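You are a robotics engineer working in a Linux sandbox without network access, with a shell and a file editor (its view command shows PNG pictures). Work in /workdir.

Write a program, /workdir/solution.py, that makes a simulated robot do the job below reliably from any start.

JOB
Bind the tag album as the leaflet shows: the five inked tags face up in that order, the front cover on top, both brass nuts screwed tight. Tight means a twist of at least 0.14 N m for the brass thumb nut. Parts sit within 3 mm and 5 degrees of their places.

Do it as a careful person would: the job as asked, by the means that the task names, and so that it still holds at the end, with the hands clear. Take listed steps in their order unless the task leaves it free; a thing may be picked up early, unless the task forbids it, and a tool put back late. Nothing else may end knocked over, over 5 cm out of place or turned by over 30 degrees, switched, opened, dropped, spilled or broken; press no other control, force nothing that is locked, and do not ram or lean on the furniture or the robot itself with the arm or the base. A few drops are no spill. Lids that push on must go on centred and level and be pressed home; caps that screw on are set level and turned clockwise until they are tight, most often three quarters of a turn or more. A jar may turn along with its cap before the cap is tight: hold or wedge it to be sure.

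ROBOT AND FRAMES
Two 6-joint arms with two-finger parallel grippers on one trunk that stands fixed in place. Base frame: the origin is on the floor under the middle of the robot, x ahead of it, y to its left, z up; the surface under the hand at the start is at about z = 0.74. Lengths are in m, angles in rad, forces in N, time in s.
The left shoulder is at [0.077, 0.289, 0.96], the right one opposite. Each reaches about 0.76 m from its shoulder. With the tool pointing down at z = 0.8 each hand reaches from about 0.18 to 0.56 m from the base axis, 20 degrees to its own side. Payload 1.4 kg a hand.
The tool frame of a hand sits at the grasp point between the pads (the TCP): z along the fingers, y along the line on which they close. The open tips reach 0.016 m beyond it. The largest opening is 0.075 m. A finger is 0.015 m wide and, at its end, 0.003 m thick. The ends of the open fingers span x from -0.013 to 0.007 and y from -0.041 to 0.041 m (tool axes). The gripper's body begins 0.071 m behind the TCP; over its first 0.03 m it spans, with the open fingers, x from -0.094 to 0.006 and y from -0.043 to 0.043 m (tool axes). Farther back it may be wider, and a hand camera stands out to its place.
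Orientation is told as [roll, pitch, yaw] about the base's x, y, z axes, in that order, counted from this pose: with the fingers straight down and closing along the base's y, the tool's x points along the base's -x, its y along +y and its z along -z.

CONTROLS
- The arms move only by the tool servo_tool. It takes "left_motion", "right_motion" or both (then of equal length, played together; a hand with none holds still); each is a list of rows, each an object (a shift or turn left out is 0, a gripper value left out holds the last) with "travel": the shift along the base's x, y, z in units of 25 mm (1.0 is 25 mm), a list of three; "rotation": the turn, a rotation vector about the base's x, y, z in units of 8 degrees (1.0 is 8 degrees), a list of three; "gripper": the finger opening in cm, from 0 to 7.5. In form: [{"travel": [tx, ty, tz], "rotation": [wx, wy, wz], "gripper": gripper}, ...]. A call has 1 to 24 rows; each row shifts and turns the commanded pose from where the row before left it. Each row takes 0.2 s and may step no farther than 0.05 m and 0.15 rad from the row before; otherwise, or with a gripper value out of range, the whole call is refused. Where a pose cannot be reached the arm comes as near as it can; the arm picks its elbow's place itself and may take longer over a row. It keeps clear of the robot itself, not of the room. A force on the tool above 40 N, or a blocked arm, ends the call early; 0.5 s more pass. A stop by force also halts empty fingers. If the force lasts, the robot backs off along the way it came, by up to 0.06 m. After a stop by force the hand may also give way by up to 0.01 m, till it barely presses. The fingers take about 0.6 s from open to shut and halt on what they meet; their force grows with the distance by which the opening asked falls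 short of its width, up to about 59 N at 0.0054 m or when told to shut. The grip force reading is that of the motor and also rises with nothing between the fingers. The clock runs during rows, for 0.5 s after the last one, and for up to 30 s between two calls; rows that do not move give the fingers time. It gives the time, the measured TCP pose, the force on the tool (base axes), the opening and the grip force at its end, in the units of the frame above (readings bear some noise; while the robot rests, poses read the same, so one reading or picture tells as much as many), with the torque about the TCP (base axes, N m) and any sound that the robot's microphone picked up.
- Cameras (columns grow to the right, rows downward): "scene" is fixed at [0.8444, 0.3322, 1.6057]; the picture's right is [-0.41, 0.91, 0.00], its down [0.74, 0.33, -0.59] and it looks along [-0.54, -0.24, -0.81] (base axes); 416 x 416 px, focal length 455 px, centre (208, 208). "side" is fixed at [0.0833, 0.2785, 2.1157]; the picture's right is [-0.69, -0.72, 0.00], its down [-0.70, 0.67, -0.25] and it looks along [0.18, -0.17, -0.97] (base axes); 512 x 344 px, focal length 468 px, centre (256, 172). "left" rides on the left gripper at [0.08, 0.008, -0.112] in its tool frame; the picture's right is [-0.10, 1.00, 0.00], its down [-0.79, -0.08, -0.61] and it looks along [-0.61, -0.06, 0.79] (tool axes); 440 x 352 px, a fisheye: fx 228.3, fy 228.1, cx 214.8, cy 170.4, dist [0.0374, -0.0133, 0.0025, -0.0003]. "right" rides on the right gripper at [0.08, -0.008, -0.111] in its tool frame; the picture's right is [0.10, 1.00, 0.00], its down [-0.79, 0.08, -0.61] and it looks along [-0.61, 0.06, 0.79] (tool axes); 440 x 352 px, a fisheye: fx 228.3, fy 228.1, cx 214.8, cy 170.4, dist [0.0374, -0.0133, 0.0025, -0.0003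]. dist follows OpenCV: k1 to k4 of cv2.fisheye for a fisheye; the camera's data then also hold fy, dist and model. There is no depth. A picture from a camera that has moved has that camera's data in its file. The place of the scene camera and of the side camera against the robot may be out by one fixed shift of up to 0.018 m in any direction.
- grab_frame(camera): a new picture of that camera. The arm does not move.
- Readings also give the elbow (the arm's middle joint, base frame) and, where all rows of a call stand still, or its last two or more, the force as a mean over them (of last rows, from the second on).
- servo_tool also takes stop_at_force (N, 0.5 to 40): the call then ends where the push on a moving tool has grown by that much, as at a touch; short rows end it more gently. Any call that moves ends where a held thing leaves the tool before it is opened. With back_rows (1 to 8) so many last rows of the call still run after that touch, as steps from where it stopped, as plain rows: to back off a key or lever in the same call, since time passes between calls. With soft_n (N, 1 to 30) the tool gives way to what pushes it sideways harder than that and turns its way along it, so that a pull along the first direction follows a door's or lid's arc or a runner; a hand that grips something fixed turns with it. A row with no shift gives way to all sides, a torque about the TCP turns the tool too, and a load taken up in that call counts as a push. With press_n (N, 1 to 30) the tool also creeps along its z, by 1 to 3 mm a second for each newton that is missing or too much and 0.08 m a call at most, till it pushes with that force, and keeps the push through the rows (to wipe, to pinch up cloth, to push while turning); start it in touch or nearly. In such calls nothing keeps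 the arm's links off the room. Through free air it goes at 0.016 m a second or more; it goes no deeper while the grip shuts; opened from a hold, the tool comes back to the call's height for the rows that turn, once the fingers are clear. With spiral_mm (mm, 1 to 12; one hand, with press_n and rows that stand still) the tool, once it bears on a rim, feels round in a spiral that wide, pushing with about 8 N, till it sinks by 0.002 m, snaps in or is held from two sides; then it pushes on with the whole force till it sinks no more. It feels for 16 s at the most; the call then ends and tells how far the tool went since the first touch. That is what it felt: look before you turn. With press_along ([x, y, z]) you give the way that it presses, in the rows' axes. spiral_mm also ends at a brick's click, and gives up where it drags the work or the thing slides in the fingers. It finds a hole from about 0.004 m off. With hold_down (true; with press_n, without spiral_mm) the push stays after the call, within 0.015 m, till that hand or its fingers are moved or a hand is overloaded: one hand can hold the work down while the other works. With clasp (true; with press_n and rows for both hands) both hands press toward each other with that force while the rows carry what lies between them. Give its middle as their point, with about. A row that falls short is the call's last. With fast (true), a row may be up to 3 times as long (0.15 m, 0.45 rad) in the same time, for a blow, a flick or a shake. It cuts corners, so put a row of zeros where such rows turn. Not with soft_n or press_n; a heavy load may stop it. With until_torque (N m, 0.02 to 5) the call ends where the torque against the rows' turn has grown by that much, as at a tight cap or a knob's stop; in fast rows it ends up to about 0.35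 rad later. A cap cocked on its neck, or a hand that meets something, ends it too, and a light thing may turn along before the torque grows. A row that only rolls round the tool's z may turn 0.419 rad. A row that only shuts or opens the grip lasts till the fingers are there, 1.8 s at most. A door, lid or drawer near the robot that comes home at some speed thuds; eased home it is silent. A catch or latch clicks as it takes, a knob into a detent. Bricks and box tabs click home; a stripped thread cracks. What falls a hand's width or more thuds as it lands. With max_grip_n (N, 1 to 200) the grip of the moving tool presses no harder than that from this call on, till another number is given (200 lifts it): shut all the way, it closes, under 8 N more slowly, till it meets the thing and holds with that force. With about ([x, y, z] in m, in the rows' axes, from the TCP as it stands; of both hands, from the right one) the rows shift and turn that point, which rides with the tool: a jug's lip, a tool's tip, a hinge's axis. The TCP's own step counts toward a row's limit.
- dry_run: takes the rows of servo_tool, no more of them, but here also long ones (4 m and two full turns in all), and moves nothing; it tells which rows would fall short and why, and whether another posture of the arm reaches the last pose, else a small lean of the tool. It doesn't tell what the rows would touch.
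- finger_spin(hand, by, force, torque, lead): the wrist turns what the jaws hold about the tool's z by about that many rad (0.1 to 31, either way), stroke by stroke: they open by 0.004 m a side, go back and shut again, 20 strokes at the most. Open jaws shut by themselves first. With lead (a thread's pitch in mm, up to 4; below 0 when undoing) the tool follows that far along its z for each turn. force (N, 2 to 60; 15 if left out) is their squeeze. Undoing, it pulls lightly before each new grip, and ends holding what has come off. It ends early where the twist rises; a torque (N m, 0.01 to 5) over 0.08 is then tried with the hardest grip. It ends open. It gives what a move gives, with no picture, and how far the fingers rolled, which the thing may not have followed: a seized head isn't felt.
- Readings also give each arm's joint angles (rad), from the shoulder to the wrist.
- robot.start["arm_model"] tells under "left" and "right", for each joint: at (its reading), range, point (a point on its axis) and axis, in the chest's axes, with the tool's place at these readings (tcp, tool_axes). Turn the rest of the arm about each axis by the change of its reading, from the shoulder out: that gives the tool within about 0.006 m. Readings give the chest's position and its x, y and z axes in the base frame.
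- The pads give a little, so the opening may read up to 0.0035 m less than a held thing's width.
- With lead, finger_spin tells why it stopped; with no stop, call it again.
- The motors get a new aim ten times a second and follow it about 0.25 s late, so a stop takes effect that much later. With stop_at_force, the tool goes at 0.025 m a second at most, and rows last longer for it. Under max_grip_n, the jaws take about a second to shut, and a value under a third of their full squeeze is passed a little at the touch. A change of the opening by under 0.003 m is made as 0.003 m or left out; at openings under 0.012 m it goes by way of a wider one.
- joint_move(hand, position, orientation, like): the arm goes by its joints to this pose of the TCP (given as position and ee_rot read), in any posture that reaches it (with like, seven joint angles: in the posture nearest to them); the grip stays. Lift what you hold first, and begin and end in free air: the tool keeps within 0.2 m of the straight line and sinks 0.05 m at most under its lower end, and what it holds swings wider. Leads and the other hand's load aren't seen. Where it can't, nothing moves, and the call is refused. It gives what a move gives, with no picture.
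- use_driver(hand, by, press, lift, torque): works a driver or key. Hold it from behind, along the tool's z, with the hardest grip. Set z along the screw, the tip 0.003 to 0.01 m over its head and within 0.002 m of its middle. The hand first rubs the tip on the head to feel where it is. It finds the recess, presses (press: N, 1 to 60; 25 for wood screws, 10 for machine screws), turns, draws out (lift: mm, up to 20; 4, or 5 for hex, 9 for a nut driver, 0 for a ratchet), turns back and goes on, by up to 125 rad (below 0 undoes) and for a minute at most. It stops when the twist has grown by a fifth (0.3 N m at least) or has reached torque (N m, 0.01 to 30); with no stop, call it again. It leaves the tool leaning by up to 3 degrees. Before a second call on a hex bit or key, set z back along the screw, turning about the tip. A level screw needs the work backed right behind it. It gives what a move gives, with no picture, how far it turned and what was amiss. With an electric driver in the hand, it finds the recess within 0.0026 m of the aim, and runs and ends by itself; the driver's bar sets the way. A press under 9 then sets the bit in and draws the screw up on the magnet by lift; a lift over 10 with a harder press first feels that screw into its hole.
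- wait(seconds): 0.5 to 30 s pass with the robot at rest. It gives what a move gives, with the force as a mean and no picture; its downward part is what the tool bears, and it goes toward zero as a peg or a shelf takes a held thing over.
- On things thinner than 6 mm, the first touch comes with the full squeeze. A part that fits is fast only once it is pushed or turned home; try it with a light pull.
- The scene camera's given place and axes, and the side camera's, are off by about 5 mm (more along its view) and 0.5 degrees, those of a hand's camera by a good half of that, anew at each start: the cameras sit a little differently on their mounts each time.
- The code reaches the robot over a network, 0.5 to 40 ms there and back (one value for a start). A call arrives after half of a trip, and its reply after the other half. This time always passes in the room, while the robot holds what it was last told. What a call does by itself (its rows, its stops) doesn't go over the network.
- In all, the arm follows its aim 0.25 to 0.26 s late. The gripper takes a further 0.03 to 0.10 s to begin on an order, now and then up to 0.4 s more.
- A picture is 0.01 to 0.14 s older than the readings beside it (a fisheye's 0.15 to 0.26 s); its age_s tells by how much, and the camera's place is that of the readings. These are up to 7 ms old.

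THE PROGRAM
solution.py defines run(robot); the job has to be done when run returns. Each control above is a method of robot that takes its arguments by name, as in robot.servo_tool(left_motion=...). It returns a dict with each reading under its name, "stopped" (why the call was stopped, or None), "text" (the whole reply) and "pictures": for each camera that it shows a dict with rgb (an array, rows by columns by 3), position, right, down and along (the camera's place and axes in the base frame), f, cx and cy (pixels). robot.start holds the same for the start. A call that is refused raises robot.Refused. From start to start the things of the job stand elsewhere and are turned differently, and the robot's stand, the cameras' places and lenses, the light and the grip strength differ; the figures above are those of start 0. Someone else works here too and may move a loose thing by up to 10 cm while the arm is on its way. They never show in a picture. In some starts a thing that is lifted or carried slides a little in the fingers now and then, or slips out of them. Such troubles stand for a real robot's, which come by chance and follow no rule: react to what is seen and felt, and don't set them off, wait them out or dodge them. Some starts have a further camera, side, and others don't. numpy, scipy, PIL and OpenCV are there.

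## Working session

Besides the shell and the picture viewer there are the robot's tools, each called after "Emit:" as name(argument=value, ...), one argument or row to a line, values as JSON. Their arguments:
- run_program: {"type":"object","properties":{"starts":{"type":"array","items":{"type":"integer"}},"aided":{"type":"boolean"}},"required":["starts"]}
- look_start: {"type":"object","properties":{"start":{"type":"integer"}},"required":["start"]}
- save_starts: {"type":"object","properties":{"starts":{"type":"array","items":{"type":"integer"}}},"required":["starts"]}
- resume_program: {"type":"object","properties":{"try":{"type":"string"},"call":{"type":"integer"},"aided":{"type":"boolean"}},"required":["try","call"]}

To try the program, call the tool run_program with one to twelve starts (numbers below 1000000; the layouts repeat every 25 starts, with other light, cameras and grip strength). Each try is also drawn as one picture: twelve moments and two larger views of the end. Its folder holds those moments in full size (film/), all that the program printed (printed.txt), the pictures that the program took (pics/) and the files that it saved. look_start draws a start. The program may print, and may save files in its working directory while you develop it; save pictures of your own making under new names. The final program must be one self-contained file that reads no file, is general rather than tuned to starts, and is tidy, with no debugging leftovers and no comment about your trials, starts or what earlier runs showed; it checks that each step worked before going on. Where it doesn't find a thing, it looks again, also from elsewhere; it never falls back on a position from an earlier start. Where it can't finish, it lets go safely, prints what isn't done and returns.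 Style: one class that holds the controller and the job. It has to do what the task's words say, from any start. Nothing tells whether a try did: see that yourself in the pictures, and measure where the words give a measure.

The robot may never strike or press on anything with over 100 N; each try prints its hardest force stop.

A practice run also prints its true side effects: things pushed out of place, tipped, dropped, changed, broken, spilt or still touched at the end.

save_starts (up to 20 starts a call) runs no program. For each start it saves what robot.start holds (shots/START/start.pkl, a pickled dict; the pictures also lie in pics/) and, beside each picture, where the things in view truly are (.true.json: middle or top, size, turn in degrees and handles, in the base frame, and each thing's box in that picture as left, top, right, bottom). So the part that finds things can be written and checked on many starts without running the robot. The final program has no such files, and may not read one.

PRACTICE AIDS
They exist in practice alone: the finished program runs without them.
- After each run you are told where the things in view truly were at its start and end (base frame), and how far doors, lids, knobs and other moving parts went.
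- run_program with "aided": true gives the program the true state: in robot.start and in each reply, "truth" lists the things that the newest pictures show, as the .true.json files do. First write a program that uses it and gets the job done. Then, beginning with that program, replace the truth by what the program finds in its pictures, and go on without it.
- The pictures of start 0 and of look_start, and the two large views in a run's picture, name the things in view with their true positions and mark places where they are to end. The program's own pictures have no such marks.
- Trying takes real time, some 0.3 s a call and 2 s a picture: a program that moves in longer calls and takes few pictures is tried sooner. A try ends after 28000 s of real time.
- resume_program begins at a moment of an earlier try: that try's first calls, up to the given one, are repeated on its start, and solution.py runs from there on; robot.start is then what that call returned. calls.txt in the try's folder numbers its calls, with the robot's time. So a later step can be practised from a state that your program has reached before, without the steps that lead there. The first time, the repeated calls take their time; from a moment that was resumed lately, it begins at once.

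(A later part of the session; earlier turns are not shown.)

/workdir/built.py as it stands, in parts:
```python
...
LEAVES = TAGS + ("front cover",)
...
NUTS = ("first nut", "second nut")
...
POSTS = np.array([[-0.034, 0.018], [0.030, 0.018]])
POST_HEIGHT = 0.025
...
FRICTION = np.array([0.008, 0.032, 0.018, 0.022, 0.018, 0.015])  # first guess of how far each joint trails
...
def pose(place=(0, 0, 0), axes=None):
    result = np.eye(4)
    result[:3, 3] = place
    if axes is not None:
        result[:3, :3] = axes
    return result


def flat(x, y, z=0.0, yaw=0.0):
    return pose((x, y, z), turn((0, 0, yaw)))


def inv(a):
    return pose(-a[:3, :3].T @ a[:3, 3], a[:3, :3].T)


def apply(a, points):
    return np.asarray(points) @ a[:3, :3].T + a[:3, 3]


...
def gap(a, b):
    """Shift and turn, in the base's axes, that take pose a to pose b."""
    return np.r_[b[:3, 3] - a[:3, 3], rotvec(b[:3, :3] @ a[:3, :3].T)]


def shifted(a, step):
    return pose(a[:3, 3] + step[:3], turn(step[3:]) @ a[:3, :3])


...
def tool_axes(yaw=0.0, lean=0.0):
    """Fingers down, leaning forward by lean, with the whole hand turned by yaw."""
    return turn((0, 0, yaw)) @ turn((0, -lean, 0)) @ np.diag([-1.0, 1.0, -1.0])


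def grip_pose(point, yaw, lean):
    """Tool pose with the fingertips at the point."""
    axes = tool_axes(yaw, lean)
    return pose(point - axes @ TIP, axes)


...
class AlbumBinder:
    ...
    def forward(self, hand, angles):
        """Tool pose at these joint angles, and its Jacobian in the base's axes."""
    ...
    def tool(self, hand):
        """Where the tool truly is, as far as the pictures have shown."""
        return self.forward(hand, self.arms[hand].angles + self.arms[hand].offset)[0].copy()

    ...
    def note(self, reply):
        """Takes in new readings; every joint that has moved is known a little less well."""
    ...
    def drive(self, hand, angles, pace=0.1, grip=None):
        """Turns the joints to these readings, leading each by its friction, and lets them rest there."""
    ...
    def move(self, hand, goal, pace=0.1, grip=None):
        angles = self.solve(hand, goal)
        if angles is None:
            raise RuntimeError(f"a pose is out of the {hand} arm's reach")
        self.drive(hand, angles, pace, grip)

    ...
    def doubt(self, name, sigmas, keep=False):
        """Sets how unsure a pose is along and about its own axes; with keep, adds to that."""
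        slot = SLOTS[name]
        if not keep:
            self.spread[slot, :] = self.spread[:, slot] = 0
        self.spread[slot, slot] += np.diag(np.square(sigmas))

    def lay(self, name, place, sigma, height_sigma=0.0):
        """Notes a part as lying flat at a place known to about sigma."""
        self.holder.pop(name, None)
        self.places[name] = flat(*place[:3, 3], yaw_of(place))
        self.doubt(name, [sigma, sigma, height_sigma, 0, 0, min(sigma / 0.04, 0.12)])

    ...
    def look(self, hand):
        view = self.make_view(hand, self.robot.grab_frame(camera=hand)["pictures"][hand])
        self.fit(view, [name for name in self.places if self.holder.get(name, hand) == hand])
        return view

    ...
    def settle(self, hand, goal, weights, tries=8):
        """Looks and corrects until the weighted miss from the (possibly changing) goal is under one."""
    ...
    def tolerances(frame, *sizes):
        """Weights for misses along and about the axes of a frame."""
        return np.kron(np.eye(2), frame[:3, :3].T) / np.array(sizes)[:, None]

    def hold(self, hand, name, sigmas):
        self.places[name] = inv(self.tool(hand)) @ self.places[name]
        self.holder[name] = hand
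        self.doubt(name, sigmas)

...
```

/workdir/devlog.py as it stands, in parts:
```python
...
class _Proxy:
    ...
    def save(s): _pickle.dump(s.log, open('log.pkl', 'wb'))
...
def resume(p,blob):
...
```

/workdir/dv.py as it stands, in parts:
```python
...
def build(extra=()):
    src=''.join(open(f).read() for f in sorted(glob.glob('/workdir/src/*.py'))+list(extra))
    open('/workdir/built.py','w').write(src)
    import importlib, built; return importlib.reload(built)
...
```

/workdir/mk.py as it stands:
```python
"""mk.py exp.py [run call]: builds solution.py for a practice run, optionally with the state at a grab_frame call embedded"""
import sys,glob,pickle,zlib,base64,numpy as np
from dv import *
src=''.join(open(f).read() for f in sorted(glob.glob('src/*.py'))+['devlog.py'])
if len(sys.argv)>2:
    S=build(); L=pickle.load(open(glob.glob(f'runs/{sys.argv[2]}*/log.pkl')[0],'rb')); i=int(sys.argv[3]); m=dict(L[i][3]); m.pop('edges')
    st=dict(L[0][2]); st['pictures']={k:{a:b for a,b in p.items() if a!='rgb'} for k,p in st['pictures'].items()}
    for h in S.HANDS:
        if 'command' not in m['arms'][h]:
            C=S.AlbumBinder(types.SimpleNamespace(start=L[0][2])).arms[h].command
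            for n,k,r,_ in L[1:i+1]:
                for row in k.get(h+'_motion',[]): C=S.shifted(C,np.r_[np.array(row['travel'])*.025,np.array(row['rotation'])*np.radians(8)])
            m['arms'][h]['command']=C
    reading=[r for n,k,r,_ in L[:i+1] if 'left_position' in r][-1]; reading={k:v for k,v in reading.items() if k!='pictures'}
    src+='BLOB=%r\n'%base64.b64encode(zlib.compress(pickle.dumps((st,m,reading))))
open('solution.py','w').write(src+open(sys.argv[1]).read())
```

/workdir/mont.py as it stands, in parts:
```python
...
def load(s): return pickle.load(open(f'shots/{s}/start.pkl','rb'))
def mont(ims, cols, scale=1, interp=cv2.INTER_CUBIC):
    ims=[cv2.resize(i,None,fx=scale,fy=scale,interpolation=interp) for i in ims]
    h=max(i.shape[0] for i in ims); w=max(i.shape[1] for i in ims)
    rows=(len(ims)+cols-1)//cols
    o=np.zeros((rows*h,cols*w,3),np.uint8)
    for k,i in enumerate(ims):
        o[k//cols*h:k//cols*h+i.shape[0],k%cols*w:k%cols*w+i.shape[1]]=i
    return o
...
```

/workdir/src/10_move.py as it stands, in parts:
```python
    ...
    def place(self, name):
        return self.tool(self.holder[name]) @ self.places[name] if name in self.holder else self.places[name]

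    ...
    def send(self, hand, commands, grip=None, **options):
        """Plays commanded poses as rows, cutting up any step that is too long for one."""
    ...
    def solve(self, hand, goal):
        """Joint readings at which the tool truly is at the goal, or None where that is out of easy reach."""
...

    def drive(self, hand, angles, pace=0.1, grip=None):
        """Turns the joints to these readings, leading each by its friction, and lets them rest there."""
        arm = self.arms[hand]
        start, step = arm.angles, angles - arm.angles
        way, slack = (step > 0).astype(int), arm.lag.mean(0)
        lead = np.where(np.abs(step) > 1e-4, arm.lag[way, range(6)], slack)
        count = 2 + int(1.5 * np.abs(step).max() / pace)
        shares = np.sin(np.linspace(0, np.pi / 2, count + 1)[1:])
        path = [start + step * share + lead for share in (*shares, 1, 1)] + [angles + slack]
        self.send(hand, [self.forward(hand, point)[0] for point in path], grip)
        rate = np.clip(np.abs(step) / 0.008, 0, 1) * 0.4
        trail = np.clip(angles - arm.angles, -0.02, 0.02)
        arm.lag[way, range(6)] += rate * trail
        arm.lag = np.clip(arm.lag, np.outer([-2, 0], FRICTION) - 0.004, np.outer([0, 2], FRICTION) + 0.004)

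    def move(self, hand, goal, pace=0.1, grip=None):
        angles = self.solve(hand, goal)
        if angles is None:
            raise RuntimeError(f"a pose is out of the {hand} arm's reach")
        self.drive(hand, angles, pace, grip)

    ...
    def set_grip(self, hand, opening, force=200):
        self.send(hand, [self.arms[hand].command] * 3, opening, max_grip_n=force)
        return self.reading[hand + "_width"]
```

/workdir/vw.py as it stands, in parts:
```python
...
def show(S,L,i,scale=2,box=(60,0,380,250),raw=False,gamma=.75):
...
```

View /workdir/v/a.png

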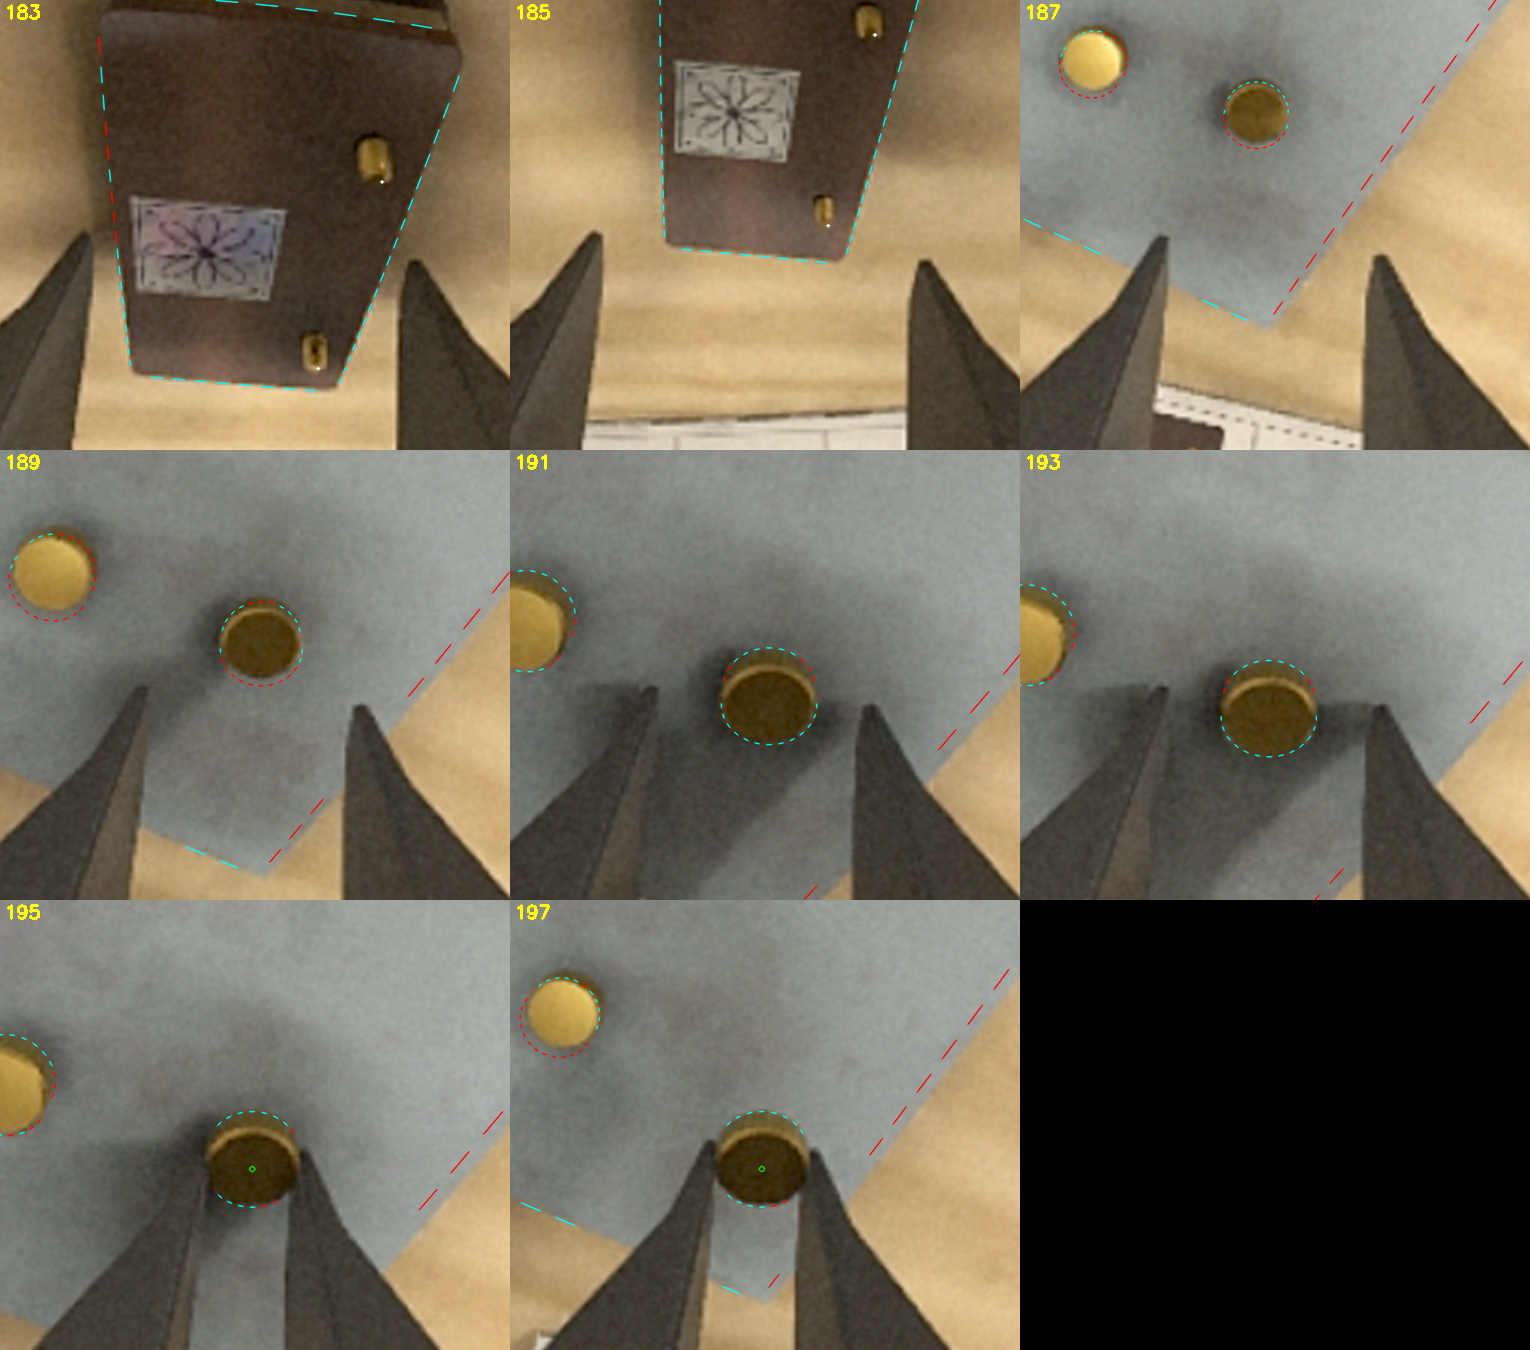

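```bash
cd /workdir; cat > exp9.py <<'E'

def run(robot):
    p=_Proxy(robot); b=resume(p,BLOB)
    try:
        n=NUTS[0]; h='right'
        b.move(h,pose((.38,-.06,.85),tool_axes(.6,0))); b.doubt(h,[.01]*6,keep=True); b.look(h); b.look(h)
        b.move('left',pose((.36,.10,.90),tool_axes(-1.3,.8))); b.look('left')
        b.move('left',pose((.37,.0,.86),tool_axes(-1.3,.8))); b.look('left')
        b.move('left',pose((.36,.08,.86),tool_axes(-1.3,.8))); b.look('left')
        print(b.places[n])
        def goal(height):
            post=apply(b.places['album back'],[*POSTS[0],POST_HEIGHT+.012+height])
            axes=tool_axes(.6,0); return pose(post-axes@b.places[n][:3,3],axes)
        b.move(h,goal(.02)); b.look(h); b.look('left')
        b.move(h,goal(.005),pace=.03)
        arm=b.arms[h]; J=b.forward(h,arm.angles+arm.offset)[1]; sh=J[:,1]/J[2,1]
        W=np.vstack([(np.eye(6)[:2]-np.outer(sh[:2],np.eye(6)[2]))/.0006,np.eye(6)[2]/.004,np.eye(6)[3:5]/.035,np.eye(6)[5]/.2])
        b.settle(h,lambda:shifted(goal(0),sh*.004),W,14); b.look('left')
        for k in range(4):
            b.drive(h,arm.angles-np.eye(6)[1]*(.004+.001*k)/J[2,1],pace=.01); b.look(h); b.look('left')
            print(gap(b.tool(h),goal(0))*1000,b.reading['right_wrist_force'],[t for t in p.log[-1][2].get('truth',[]) if 'nut' in t['name']])
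        for k in range(3):
            r=robot.finger_spin(hand=h,by=3.0,force=20,lead=0.8); p.log.append(('finger_spin',{},r,None)); b.note(r); print(r['text'][-700:]); b.look(h); b.look('left')
            print([t for t in p.log[-1][2].get('truth',[]) if 'nut' in t['name'] or 'back' in t['name']])
    finally: p.save()
E
python mk.py exp9.py 010 197
```

```text
(no output)
```

Emit:
resume_program(
  try="010_start5",
  call=197,
  aided=true,
)

```text
start 5: the program ran to its end; ended at 346 s after 38 calls; force stops 0; side effects: none; picture: runs/011_start5/film.png
truly, at the start (base frame, m): album back middle [0.394, -0.055, 0.755], turned -101.0 degrees; blue album tag middle [0.348, 0.189, 0.757], turned -79.0 degrees; green album tag middle [0.483, 0.217, 0.757], turned -79.0 degrees; yellow album tag middle [0.365, 0.105, 0.757], turned -79.0 degrees; orange album tag middle [0.331, 0.274, 0.757], turned -79.0 degrees; pink album tag middle [0.37, -0.242, 0.757], turned -97.0 degrees; album front cover middle [0.36, -0.327, 0.758], turned -97.0 degrees; brass thumb nut middle [0.481, -0.261, 0.754], turned 83.0 degrees; brass thumb nut middle [0.483, -0.315, 0.754], turned 160.0 degrees; album tag board middle [0.408, 0.202, 0.748], turned -79.0 degrees; album cover board middle [0.422, -0.335, 0.748], turned -97.0 degrees; album leaflet middle [0.696, -0.079, 0.873], turned -85.0 degrees
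truly, at the end (base frame, m): album back middle [0.361, -0.089, 0.755], turned -84.0 degrees; blue album tag middle [0.361, -0.088, 0.747], turned -84.0 degrees; green album tag middle [0.361, -0.088, 0.749], turned -84.0 degrees; yellow album tag middle [0.361, -0.088, 0.752], turned -84.0 degrees; orange album tag middle [0.361, -0.088, 0.754], turned -84.0 degrees; pink album tag middle [0.361, -0.089, 0.756], turned -84.0 degrees; album front cover middle [0.361, -0.089, 0.76], turned -84.0 degrees; brass thumb nut middle [0.325, -0.075, 0.773], turned 30.0 degrees; brass thumb nut middle [0.483, -0.315, 0.754], turned 160.0 degrees; album tag board middle [0.408, 0.202, 0.748], turned -79.0 degrees; album cover board middle [0.422, -0.335, 0.748], turned -97.0 degrees; album leaflet middle [0.696, -0.079, 0.873], turned -85.0 degrees
e': [0.02, 0.02, 0.012], 'yaw': 22.0, 'tilt': 0, 'foot_top_z': [0.767, 0.779]}, {'name': 'brass thumb nut', 'centre': [0.483, -0.315, 0.754], 'size': [0.02, 0.02, 0.012], 'yaw': 160.0, 'tilt': 0, 'foot_top_z': [0.748, 0.76]}]
[0.03, 0.13, 0.17]
left_moment: [-0.02, 0.01, 0.0]
left_width: 0.0697
left_gripper_force: 0.1
left_joint angles: [0.459, 0.161, 0.0, 2.304, 0.024, 1.002, -0.663]
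left_elbow: [0.1161, 0.273, 1.221]
right_position: [0.315, -0.0448, 0.7788]
right_ee_rot: [-0.117, 0.014, -1.281]
right_wrist_force: [0.3, -0.1, 0.9]
right_mean force: [-0.4, -0.52, 0.56]
right_moment: [0.0, 0.01, -0.01]
right_width: 0.0
right_gripper_force: 1.0
right_joint angles: [0.646, 0.611, 0.0, 1.883, 0.752, 1.517, 1.925]
right_elbow: [0.1971, -0.197, 1.176]
chest position: [0.0001, -0.0001, 0.96]
chest axes: [[1.0, 0.0, 0.0], [0.0, 1.0, 0.0], [0.0, 0.0, 1.0]]
fingers rolled: 0.017
strokes: 1
stopped: the grip shut on nothing
[{'name': 'album back', 'centre': [0.361, -0.089, 0.755], 'size': [0.058, 0.114, 0.031], 'yaw': -84.0, 'tilt': 0, 'foot_top_z': [0.74, 0.771]}, {'name': 'brass thumb nut', 'centre': [0.325, -0.075, 0.773], 'size': [0.02, 0.02, 0.012], 'yaw': 30.0, 'tilt': 0, 'foot_top_z': [0.767, 0.779]}, {'name': 'brass thumb nut', 'centre': [0.483, -0.315, 0.754], 'size': [0.02, 0.02, 0.012], 'yaw': 160.0, 'tilt': 0, 'foot_top_z': [0.748, 0.76]}]
0.01, -0.04]
left_moment: [0.0, 0.0, 0.02]
left_width: 0.0697
left_gripper_force: 0.2
left_joint angles: [0.459, 0.161, 0.0, 2.304, 0.024, 1.002, -0.663]
left_elbow: [0.1161, 0.273, 1.221]
right_position: [0.315, -0.0448, 0.7788]
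right_ee_rot: [-0.117, 0.014, -1.281]
right_wrist_force: [-1.3, 0.4, 0.9]
right_mean force: [-0.45, -0.28, 0.4]
right_moment: [0.0, 0.02, 0.02]
right_width: 0.0
right_gripper_force: 1.3
right_joint angles: [0.646, 0.611, 0.0, 1.883, 0.752, 1.517, 1.925]
right_elbow: [0.1971, -0.197, 1.176]
chest position: [0.0001, -0.0001, 0.96]
chest axes: [[1.0, 0.0, 0.0], [0.0, 1.0, 0.0], [0.0, 0.0, 1.0]]
fingers rolled: 0.0
strokes: 0
stopped: the jaws are shut, and hold nothing
[{'name': 'album back', 'centre': [0.361, -0.089, 0.755], 'size': [0.058, 0.114, 0.031], 'yaw': -84.0, 'tilt': 0, 'foot_top_z': [0.74, 0.771]}, {'name': 'brass thumb nut', 'centre': [0.325, -0.075, 0.773], 'size': [0.02, 0.02, 0.012], 'yaw': 30.0, 'tilt': 0, 'foot_top_z': [0.767, 0.779]}, {'name': 'brass thumb nut', 'centre': [0.483, -0.315, 0.754], 'size': [0.02, 0.02, 0.012], 'yaw': 160.0, 'tilt': 0, 'foot_top_z': [0.748, 0.76]}]
```

```bash
cd /workdir; grep -v -E '^(left_|right_|chest|time)' runs/011_start5/printed.txt | cut -c1-260 | head -42; python vw.py 011 1-40 -s 1.25 -b 90,30,350,230 -c 5
```

```text
[[ 0.9  0.4 -0.   0. ]
 [ 0.4 -0.9  0.   0. ]
 [-0.  -0.  -1.   0. ]
 [ 0.   0.   0.   1. ]]
   14 settle 0 2.76 [  1.2   2.    1.8   6.9 -11.7  -0.8]
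   16 settle 1 0.72 [-0.  -0.2  0.5  2.5 -7.7 18.3]
[-0.6 -1.1 -1.3  0.4 -5.1 18.7] [-1.7, -0.6, -1.1] [{'name': 'brass thumb nut', 'centre': [0.359, -0.029, 0.78], 'size': [0.02, 0.02, 0.012], 'yaw': 99.0, 'tilt': 0, 'foot_top_z': [0.774, 0.786]}, {'name': 'brass thumb nut', 'centre': [0.483, -0.315, 0.754], '
[  0.6  -0.4   2.5   7.3 -11.7  18.8] [-0.6, 0.0, 0.1] [{'name': 'brass thumb nut', 'centre': [0.358, -0.03, 0.777], 'size': [0.02, 0.02, 0.012], 'yaw': 99.0, 'tilt': 1, 'foot_top_z': [0.77, 0.783]}, {'name': 'brass thumb nut', 'centre': [0.483, -0.315, 0.754]
[  0.7   0.6   5.5  12.5 -16.3  16.6] [-0.3, 0.5, 0.8] [{'name': 'brass thumb nut', 'centre': [0.357, -0.031, 0.773], 'size': [0.02, 0.02, 0.012], 'yaw': 100.0, 'tilt': 0, 'foot_top_z': [0.767, 0.779]}, {'name': 'brass thumb nut', 'centre': [0.483, -0.315, 0.7
[  0.6   0.4   5.5  12.9 -17.3  16.4] [-1.7, -0.7, 3.3] [{'name': 'brass thumb nut', 'centre': [0.357, -0.031, 0.773], 'size': [0.02, 0.02, 0.012], 'yaw': 100.0, 'tilt': 0, 'foot_top_z': [0.767, 0.779]}, {'name': 'brass thumb nut', 'centre': [0.483, -0.315, 0.
0.0]
stopped: the force on the tool changed by as much as was asked; the commanded pose is now the measured one
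fingers rolled: 1.606
strokes: 4
[{'name': 'album back', 'centre': [0.373, -0.073, 0.755], 'size': [0.058, 0.114, 0.031], 'yaw': -95.0, 'tilt': 0, 'foot_top_z': [0.74, 0.771]}, {'name': 'brass thumb nut', 'centre': [0.341, -0.052, 0.773], 'size': [0.02, 0.02, 0.012], 'yaw': 22.0, 'tilt': 0, '
[0.03, 0.13, 0.17]
fingers rolled: 0.017
strokes: 1
stopped: the grip shut on nothing
[{'name': 'album back', 'centre': [0.361, -0.089, 0.755], 'size': [0.058, 0.114, 0.031], 'yaw': -84.0, 'tilt': 0, 'foot_top_z': [0.74, 0.771]}, {'name': 'brass thumb nut', 'centre': [0.325, -0.075, 0.773], 'size': [0.02, 0.02, 0.012], 'yaw': 30.0, 'tilt': 0, '
0.01, -0.04]
fingers rolled: 0.0
strokes: 0
stopped: the jaws are shut, and hold nothing
[{'name': 'album back', 'centre': [0.361, -0.089, 0.755], 'size': [0.058, 0.114, 0.031], 'yaw': -84.0, 'tilt': 0, 'foot_top_z': [0.74, 0.771]}, {'name': 'brass thumb nut', 'centre': [0.325, -0.075, 0.773], 'size': [0.02, 0.02, 0.012], 'yaw': 30.0, 'tilt': 0, '
```

View /workdir/v/a.png

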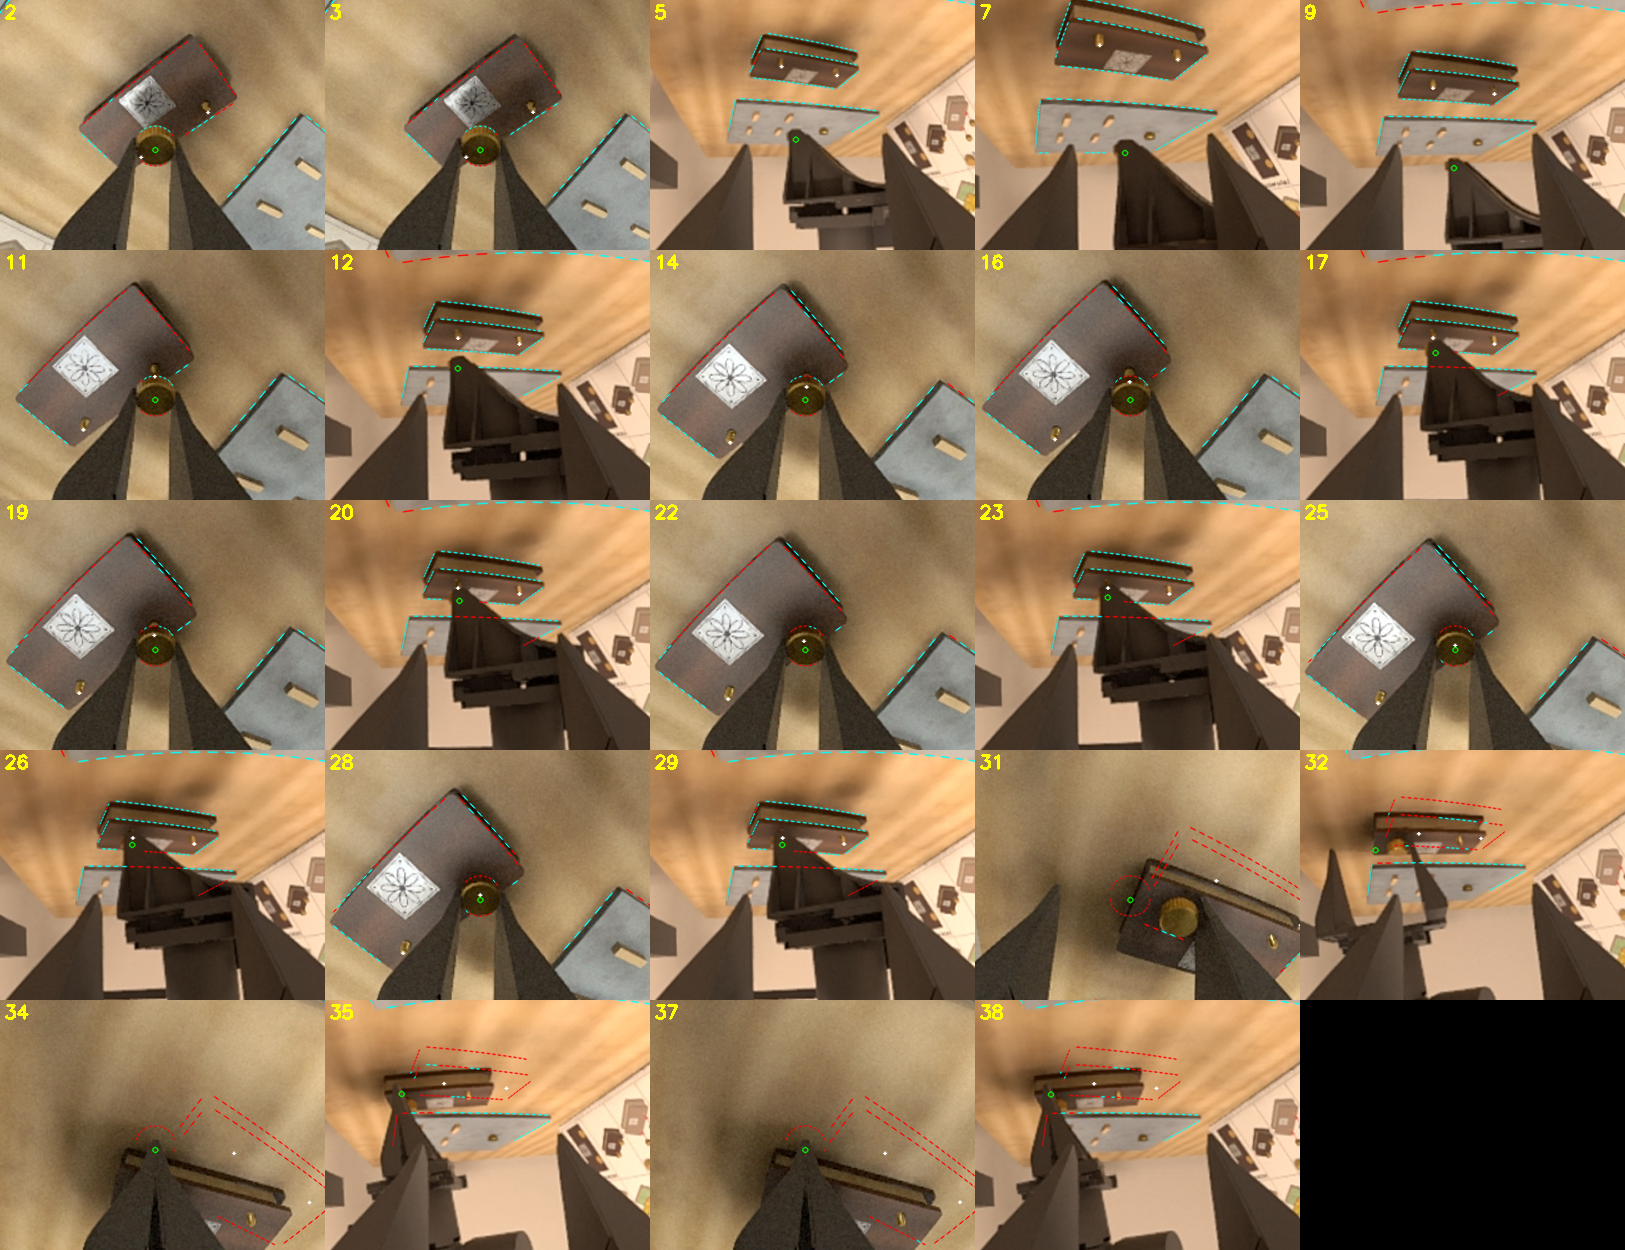

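```bash
cd /workdir; cat > a8.py <<'E'
from vw import *
S=build(); L=pickle.load(open('runs/011_start5/log.pkl','rb'))
ims=[show(S,L,31,8,(195,130,265,200),True),show(S,L,32,8,(135,70,205,140),True),show(S,L,12,8,(165,75,235,145),True),show(S,L,7,8,(135,25,205,95),True),show(S,L,11,8,(180,110,250,180),True),show(S,L,28,8,(180,110,250,180),True)]
save('v/a.png',mont(ims,3))
print(L[30][2]['text'])
E
python a8.py
```

```text
time_s: 315.8
left_position: [0.3661, 0.0749, 0.8649]
left_ee_rot: [0.056, -0.836, -1.344]
left_wrist_force: [-0.6, 0.2, 0.2]
left_moment: [0.0, 0.0, 0.0]
left_width: 0.0697
left_gripper_force: 0.0
left_joint angles: [0.457, 0.161, 0.0, 2.304, 0.024, 1.002, -0.663]
left_elbow: [0.1161, 0.273, 1.221]
right_position: [0.3131, -0.0519, 0.7822]
right_ee_rot: [-0.112, -0.004, -1.403]
right_wrist_force: [-1.2, -2.1, 4.5]
right_moment: [0.0, -0.29, -0.04]
right_width: 0.0743
right_gripper_force: 0.1
right_joint angles: [0.642, 0.567, 0.0, 1.939, 0.737, 1.524, 2.042]
right_elbow: [0.1889, -0.203, 1.183]
chest position: [0.0, -0.0001, 0.96]
chest axes: [[1.0, 0.0, 0.0001], [0.0, 1.0, 0.0], [-0.0001, 0.0, 1.0]]
stopped: the force on the tool changed by as much as was asked; the commanded pose is now the measured one
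fingers rolled: 1.606
strokes: 4
```

View /workdir/v/a.png

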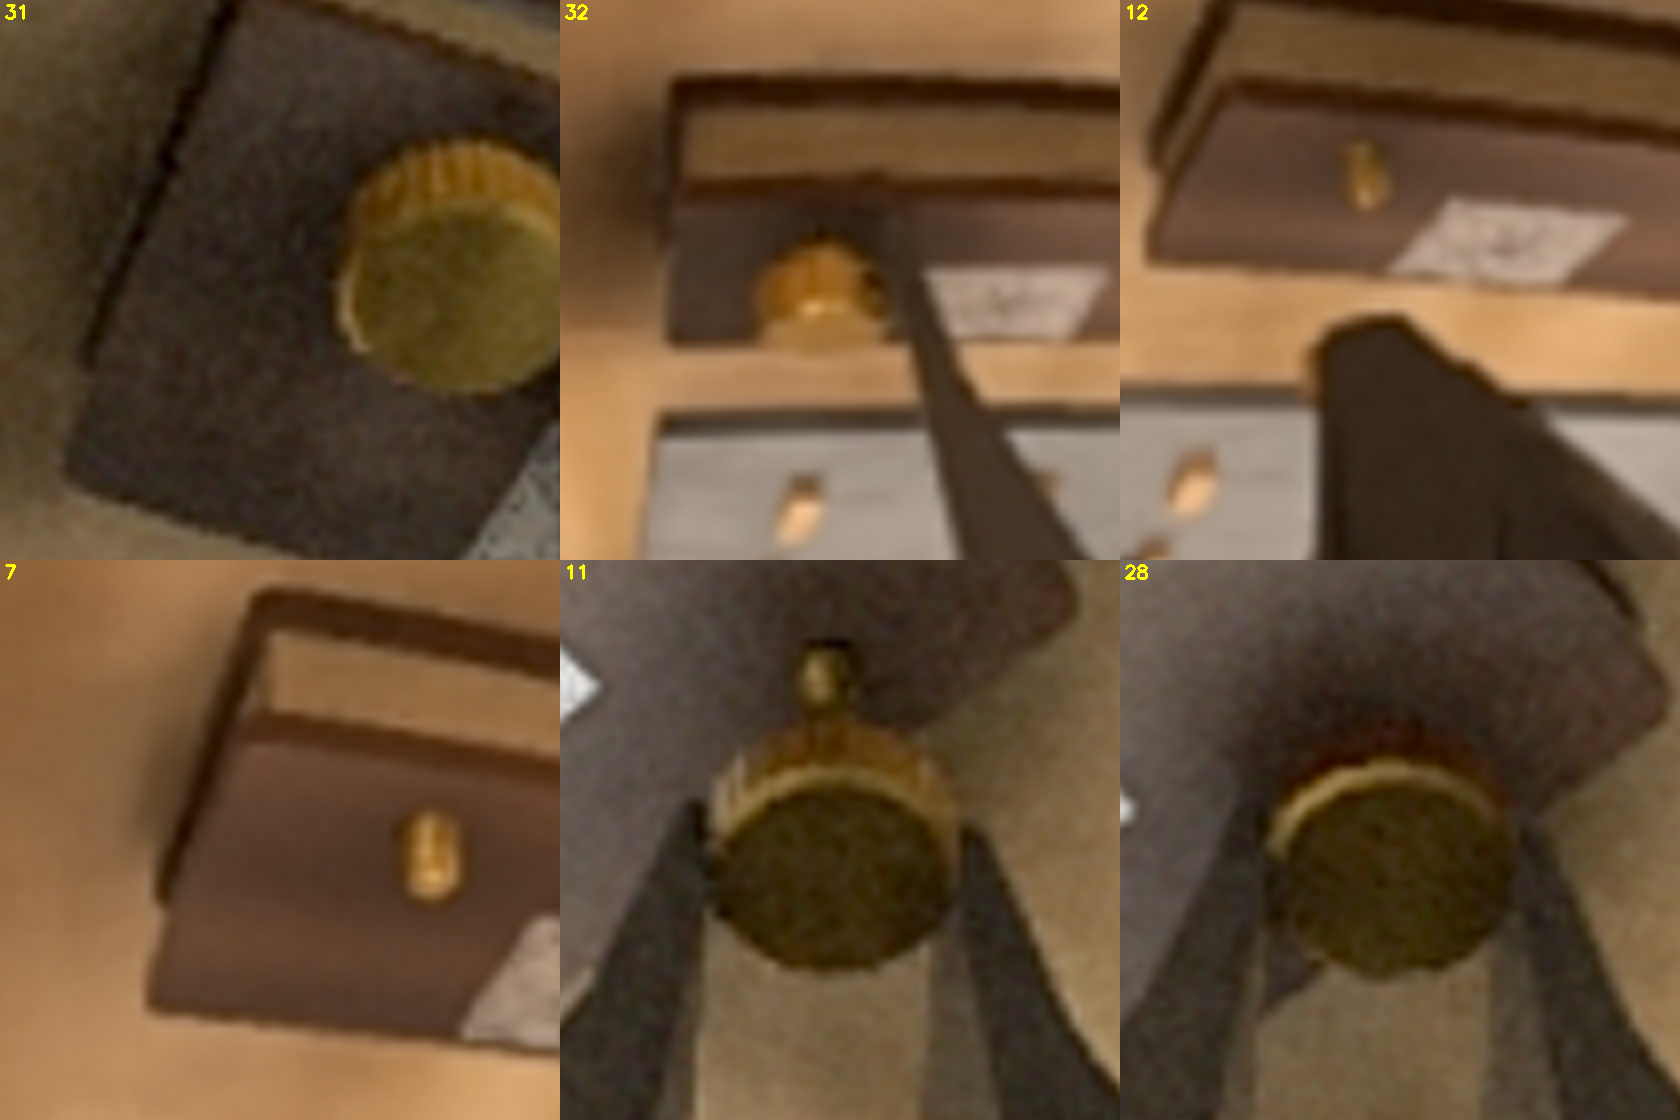

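```bash
cd /workdir; sed -n '1,3p;195,230p' runs/011_start5/calls.txt | tr '\n' ';'; python - <<'E'
s=open('src/10_move.py').read()
a=s.index('    def drive('); b=s.index('    def move(')
s=s[:a]+'''    def follow(self, hand, path, grip=None, rest=True):
        """Takes the joints through these readings, leading each by its friction, and lets them rest at the end."""
        arm = self.arms[hand]
        steps = np.diff([arm.angles, *path], axis=0)
        slack = arm.lag.mean(0)
        leads = np.where(np.abs(steps) > 1e-6, np.where(steps > 0, arm.lag[1], arm.lag[0]), slack)
        aims = [*(path + leads), *[path[-1] + leads[-1]] * 2] + [path[-1] + slack] * rest
        self.send(hand, [self.forward(hand, aim)[0] for aim in aims], grip)
        run = steps[-4:].sum(0)
        way = (run > 0).astype(int)
        rate = 0.4 * np.clip(np.abs(run) / 0.008, 0, 1) * (run * steps[-1] > 0) * rest
        arm.lag[way, range(6)] += rate * np.clip(path[-1] - arm.angles, -0.02, 0.02)
        arm.lag = np.clip(arm.lag, np.outer([-2, 0], FRICTION) - 0.004, np.outer([0, 2], FRICTION) + 0.004)

    @staticmethod
    def eased(length, pace):
        """Shares of a way, one a row, that slow down towards its end."""
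        return np.sin(np.linspace(0, np.pi / 2, 3 + int(1.5 * length / pace))[1:])

    def drive(self, hand, angles, pace=0.1, grip=None):
        start = self.arms[hand].angles
        self.follow(hand, start + np.outer(self.eased(np.abs(angles - start).max(), pace), angles - start), grip)

    def twist(self, hand, centre, angle, sink=0.0, rest=True):
        """Turns the tool about the upright line through the centre, counter-clockwise."""
        start = inv(pose(centre)) @ self.tool(hand)
        path = [self.solve(hand, pose(centre) @ flat(0, 0, -sink * share, angle * share) @ start)
                for share in self.eased(abs(angle), 0.12)]
        if any(angles is None for angles in path):
            raise RuntimeError(f"a turn is out of the {hand} arm's reach")
        self.follow(hand, np.array(path), rest=rest)

'''+s[b:]
open('src/10_move.py','w').write(s)
E
cat > exp10.py <<'E'

def run(robot):
    p=_Proxy(robot); b=resume(p,BLOB)
    try:
        n=NUTS[0]; h='right'; arm=b.arms[h]
        def tell(tag):
            b.doubt('album back',[.003,.003,0,0,0,.05],keep=True); b.doubt('front cover',[.003,.003,0,0,0,.05],keep=True)
            b.look(h); T=p.log[-1][2]['truth']; N=min([t for t in T if 'nut' in t['name']],key=lambda t:-t['centre'][1]); B=[t for t in T if 'back' in t['name']][0]; r=b.reading
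            print(tag,'nut',N['centre'],N['foot_top_z'],N['yaw'],N['tilt'],'back',B['centre'],B['yaw'],B['tilt'],'F',r['right_wrist_force'],'M',r['right_moment'],'q5',arm.angles[5],r['right_width'],r.get('sound',''))
            return np.array(N['centre'])
        for k in LEAVES[:5]: b.places.pop(k)
        c=tell('start'); z=b.tool(h)[2,3]
        for stroke in range(7):
            for part in range(3):
                b.twist(h,apply(b.tool(h),[0.003,0,0]),-.6,sink=.0005,rest=False); c=tell(f'{stroke}.{part}')
            b.set_grip(h,.04)
            if n in b.holder: b.lay(n,b.place(n),.002,.001)
            b.twist(h,apply(b.tool(h),[0.003,0,0]),.6-np.arctan2(-b.tool(h)[0,1],b.tool(h)[1,1]))
            b.doubt(n,[.003,.003,.001,0,0,0],keep=True); tell('back')
            goal=lambda: grip_pose(b.places[n][:3,3]+[0,0,-.007],0.6,0)
            b.move(h,goal(),pace=.03)
            b.settle(h,goal,b.tolerances(flat(0,0,0,.6),.002,.002,.002,.035,.035,.1),3)
            b.set_grip(h,0,20); b.hold(h,n,[.001,.002,.0005,.01,.01,0])
    finally: p.save()
E
python mk.py exp10.py 011 29
```

```text
1 2.5 s servo_tool;2 2.6 s grab_frame;3 5.1 s servo_tool;195 232.5 s grab_frame;196 234.5 s servo_tool;197 234.5 s grab_frame;198 237.5 s servo_tool;199 237.5 s grab_frame;200 237.6 s grab_frame;201 242.2 s servo_tool;202 242.2 s grab_frame;203 244.7 s servo_tool;204 244.7 s grab_frame;205 246.7 s servo_tool;206 246.7 s grab_frame;207 248.5 s servo_tool;208 248.5 s grab_frame;209 248.7 s grab_frame;210 250.7 s servo_tool;211 250.7 s grab_frame;212 252.5 s servo_tool;213 252.5 s grab_frame;214 252.7 s grab_frame;215 254.5 s servo_tool;216 254.5 s grab_frame;217 254.6 s grab_frame;218 256.4 s servo_tool;219 256.4 s grab_frame;220 256.6 s grab_frame;221 258.6 s servo_tool;222 258.6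 s grab_frame;223 258.7 s grab_frame;224 260.7 s servo_tool;225 260.8 s grab_frame;226 260.9 s grab_frame;227 315.8 s finger_spin;228 315.8 s grab_frame;229 315.9 s grab_frame;230 343.3 s finger_spin;
```

Emit:
resume_program(
  try="011_start5",
  call=226,
  aided=true,
)

```text
start 5: the program crashed; ended at 386 s after 80 calls; force stops 0; side effects: album front is still touched; album nut is still touched; picture: runs/012_start5/film.png
truly, at the start (base frame, m): album back middle [0.394, -0.055, 0.755], turned -101.0 degrees; blue album tag middle [0.348, 0.189, 0.757], turned -79.0 degrees; green album tag middle [0.483, 0.217, 0.757], turned -79.0 degrees; yellow album tag middle [0.365, 0.105, 0.757], turned -79.0 degrees; orange album tag middle [0.331, 0.274, 0.757], turned -79.0 degrees; pink album tag middle [0.37, -0.242, 0.757], turned -97.0 degrees; album front cover middle [0.36, -0.327, 0.758], turned -97.0 degrees; brass thumb nut middle [0.481, -0.261, 0.754], turned 83.0 degrees; brass thumb nut middle [0.483, -0.315, 0.754], turned 160.0 degrees; album tag board middle [0.408, 0.202, 0.748], turned -79.0 degrees; album cover board middle [0.422, -0.335, 0.748], turned -97.0 degrees; album leaflet middle [0.696, -0.079, 0.873], turned -85.0 degrees
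truly, at the end (base frame, m): album back middle [0.326, 0.007, 0.762], turned 62.0 degrees; blue album tag middle [0.325, 0.008, 0.754], turned 62.0 degrees; green album tag middle [0.326, 0.008, 0.756], turned 62.0 degrees; yellow album tag middle [0.326, 0.007, 0.758], turned 62.0 degrees; orange album tag middle [0.326, 0.007, 0.761], turned 62.0 degrees; pink album tag middle [0.326, 0.007, 0.763], turned 62.0 degrees; album front cover middle [0.327, 0.007, 0.766], turned 62.0 degrees; brass thumb nut middle [0.35, -0.025, 0.775], turned -131.0 degrees; album tag board middle [0.408, 0.202, 0.748], turned -79.0 degrees; album cover board middle [0.422, -0.335, 0.748], turned -97.0 degrees; album leaflet middle [0.696, -0.079, 0.873], turned -85.0 degrees
 0 F [2.5, 1.5, -1.4] M [0.04, 0.06, 0.04] q5 0.637 0.0186 
3.1 nut [0.352, -0.027, 0.773] [0.767, 0.779] 95.0 0 back [0.315, -0.038, 0.755] 135.0 0 F [1.3, 1.4, -1.0] M [-0.02, 0.01, 0.08] q5 1.194 0.0183 
3.2 nut [0.349, -0.028, 0.773] [0.767, 0.779] 63.0 0 back [0.311, -0.026, 0.755] 116.0 0 F [2.3, -0.9, -0.8] M [0.33, -0.38, 0.39] q5 1.737 0.0182 
back nut [0.349, -0.028, 0.773] [0.767, 0.779] 63.0 0 back [0.311, -0.026, 0.755] 116.0 0 F [0.4, -0.4, -0.1] M [-0.01, 0.0, 0.0] q5 0.12 0.0402 
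   54 settle 0 1.06 [-1.8  0.9  0.2  4.2  4.1 30.6]
   56 settle 1 0.68 [-1.1 -0.1  0.4 -1.4 -1.  31.2]
4.0 nut [0.351, -0.028, 0.773] [0.767, 0.779] 26.0 0 back [0.313, -0.019, 0.755] 105.0 0 F [3.4, 3.4, 0.0] M [0.0, 0.09, 0.06] q5 0.705 0.0188 
4.1 nut [0.353, -0.028, 0.773] [0.767, 0.779] -10.0 1 back [0.321, -0.007, 0.756] 85.0 1 F [3.4, 3.2, -2.4] M [-0.08, 0.02, 0.05] q5 1.306 0.0188 
4.2 nut [0.343, -0.031, 0.773] [0.767, 0.779] -41.0 0 back [0.316, -0.004, 0.755] 72.0 0 F [-0.2, -0.3, -0.1] M [0.49, -0.62, 0.54] q5 1.868 0.0188 
   ! 65 servo_tool None ['right hand out of reach, approached as far as the arm can: row 20 (row 20: the arm would meet the other arm; short by 0.021 m and 0.07 rad)']
back nut [0.343, -0.031, 0.773] [0.767, 0.779] -41.0 0 back [0.316, -0.004, 0.755] 72.0 0 F [-4.1, -3.0, 4.8] M [0.15, 0.02, 0.05] q5 0.281 0.0398 
   69 settle 0 5.04 [ -3.5   5.3   5.2  81.7   0.9 178. ]
   71 settle 1 5.01 [ -1.9   4.3   5.3  85.6  -4.1 253.6]
   73 settle 2 4.81 [ -1.6   3.2   5.3  76.3  -5.5 285.6]
   75 settle 3 4.71 [ -1.5   2.3   5.6  63.6  -5.5 302.9]
5.0 nut [0.346, -0.024, 0.773] [0.767, 0.779] -86.0 1 back [0.323, 0.007, 0.756] 64.0 1 F [2.2, 2.9, 4.8] M [0.15, -0.22, 0.15] q5 1.082 0.0191 
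5.1 nut [0.35, -0.025, 0.775] [0.768, 0.782] -131.0 7 back [0.326, 0.007, 0.762] 62.0 7 F [1.4, 0.0, 5.7] M [0.0, -0.19, 0.1] q5 1.78 0.0191 
Traceback (most recent call last):
  File "solution.py", line 609, in run
    b.twist(h,apply(b.tool(h),[0.003,0,0]),-.6,sink=.0005,rest=False); c=tell(f'{stroke}.{part}')
    ~~~~~~~^^^^^^^^^^^^^^^^^^^^^^^^^^^^^^^^^^^^^^^^^^^^^^^^^^^^^^^^^^
  File "solution.py", line 262, in twist
    raise RuntimeError(f"a turn is out of the {hand} arm's reach")
RuntimeError: a turn is out of the right arm's reach
```

```bash
cd /workdir; grep -v settle runs/012_start5/printed.txt | cut -c1-200 | head -19
```

```text
start nut [0.357, -0.031, 0.773] [0.767, 0.779] 100.0 0 back [0.387, -0.054, 0.755] -100.0 0 F [-1.7, -0.7, 3.3] M [-0.01, -0.06, 0.0] q5 0.098 0.0189 
0.0 nut [0.357, -0.03, 0.773] [0.767, 0.779] 66.0 0 back [0.387, -0.054, 0.755] -101.0 0 F [3.6, 2.4, -1.7] M [-0.07, 0.04, 0.09] q5 0.635 0.0189 
0.1 nut [0.357, -0.029, 0.773] [0.767, 0.78] 32.0 0 back [0.387, -0.053, 0.755] -102.0 0 F [3.4, 2.7, -1.4] M [-0.11, 0.02, 0.05] q5 1.197 0.0189 
0.2 nut [0.356, -0.033, 0.773] [0.767, 0.779] -1.0 0 back [0.379, -0.064, 0.755] -116.0 0 F [3.2, 1.8, -2.0] M [0.23, 0.0, 0.12] q5 1.778 0.0188 
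back nut [0.356, -0.033, 0.773] [0.767, 0.779] -2.0 0 back [0.379, -0.064, 0.755] -116.0 0 F [1.4, 2.0, -0.5] M [-0.02, 0.0, -0.04] q5 0.061 0.0398 
1.0 nut [0.355, -0.03, 0.773] [0.767, 0.779] -36.0 0 back [0.377, -0.062, 0.755] -118.0 0 F [4.9, 2.8, -0.2] M [-0.03, 0.06, 0.04] q5 0.616 0.0188 
1.1 nut [0.357, -0.028, 0.773] [0.767, 0.779] -70.0 0 back [0.372, -0.064, 0.755] -129.0 0 F [3.1, 3.6, -0.9] M [0.0, 0.07, 0.05] q5 1.171 0.0188 
1.2 nut [0.354, -0.032, 0.773] [0.767, 0.779] -102.0 1 back [0.353, -0.071, 0.756] -154.0 1 F [0.8, -0.2, -1.2] M [0.34, -0.27, 0.36] q5 1.721 0.0188 
back nut [0.354, -0.032, 0.773] [0.767, 0.779] -102.0 0 back [0.353, -0.071, 0.755] -154.0 0 F [-0.5, 0.1, 0.0] M [0.02, 0.0, 0.0] q5 0.077 0.0398 
2.0 nut [0.354, -0.029, 0.773] [0.767, 0.779] -136.0 0 back [0.347, -0.067, 0.755] -162.0 0 F [2.8, 3.0, -0.6] M [-0.03, -0.02, 0.03] q5 0.63 0.0188 
2.1 nut [0.354, -0.027, 0.773] [0.767, 0.779] -170.0 0 back [0.331, -0.058, 0.756] 171.0 0 F [2.1, 2.3, -0.9] M [0.07, 0.07, 0.04] q5 1.189 0.0188 
2.2 nut [0.353, -0.029, 0.773] [0.767, 0.779] 159.0 0 back [0.318, -0.044, 0.756] 140.0 0 F [0.8, -1.8, 0.0] M [0.49, -0.37, 0.39] q5 1.731 0.0188 
back nut [0.353, -0.029, 0.773] [0.767, 0.779] 159.0 0 back [0.318, -0.044, 0.755] 140.0 0 F [0.9, 0.1, -0.3] M [0.03, 0.01, 0.05] q5 0.08 0.0398 
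3.0 nut [0.352, -0.027, 0.773] [0.767, 0.779] 126.0 0 back [0.315, -0.041, 0.755] 138.0 0 F [2.5, 1.5, -1.4] M [0.04, 0.06, 0.04] q5 0.637 0.0186 
3.1 nut [0.352, -0.027, 0.773] [0.767, 0.779] 95.0 0 back [0.315, -0.038, 0.755] 135.0 0 F [1.3, 1.4, -1.0] M [-0.02, 0.01, 0.08] q5 1.194 0.0183 
3.2 nut [0.349, -0.028, 0.773] [0.767, 0.779] 63.0 0 back [0.311, -0.026, 0.755] 116.0 0 F [2.3, -0.9, -0.8] M [0.33, -0.38, 0.39] q5 1.737 0.0182 
back nut [0.349, -0.028, 0.773] [0.767, 0.779] 63.0 0 back [0.311, -0.026, 0.755] 116.0 0 F [0.4, -0.4, -0.1] M [-0.01, 0.0, 0.0] q5 0.12 0.0402 
4.0 nut [0.351, -0.028, 0.773] [0.767, 0.779] 26.0 0 back [0.313, -0.019, 0.755] 105.0 0 F [3.4, 3.4, 0.0] M [0.0, 0.09, 0.06] q5 0.705 0.0188 
4.1 nut [0.353, -0.028, 0.773] [0.767, 0.779] -10.0 1 back [0.321, -0.007, 0.756] 85.0 1 F [3.4, 3.2, -2.4] M [-0.08, 0.02, 0.05] q5 1.306 0.0188 
```

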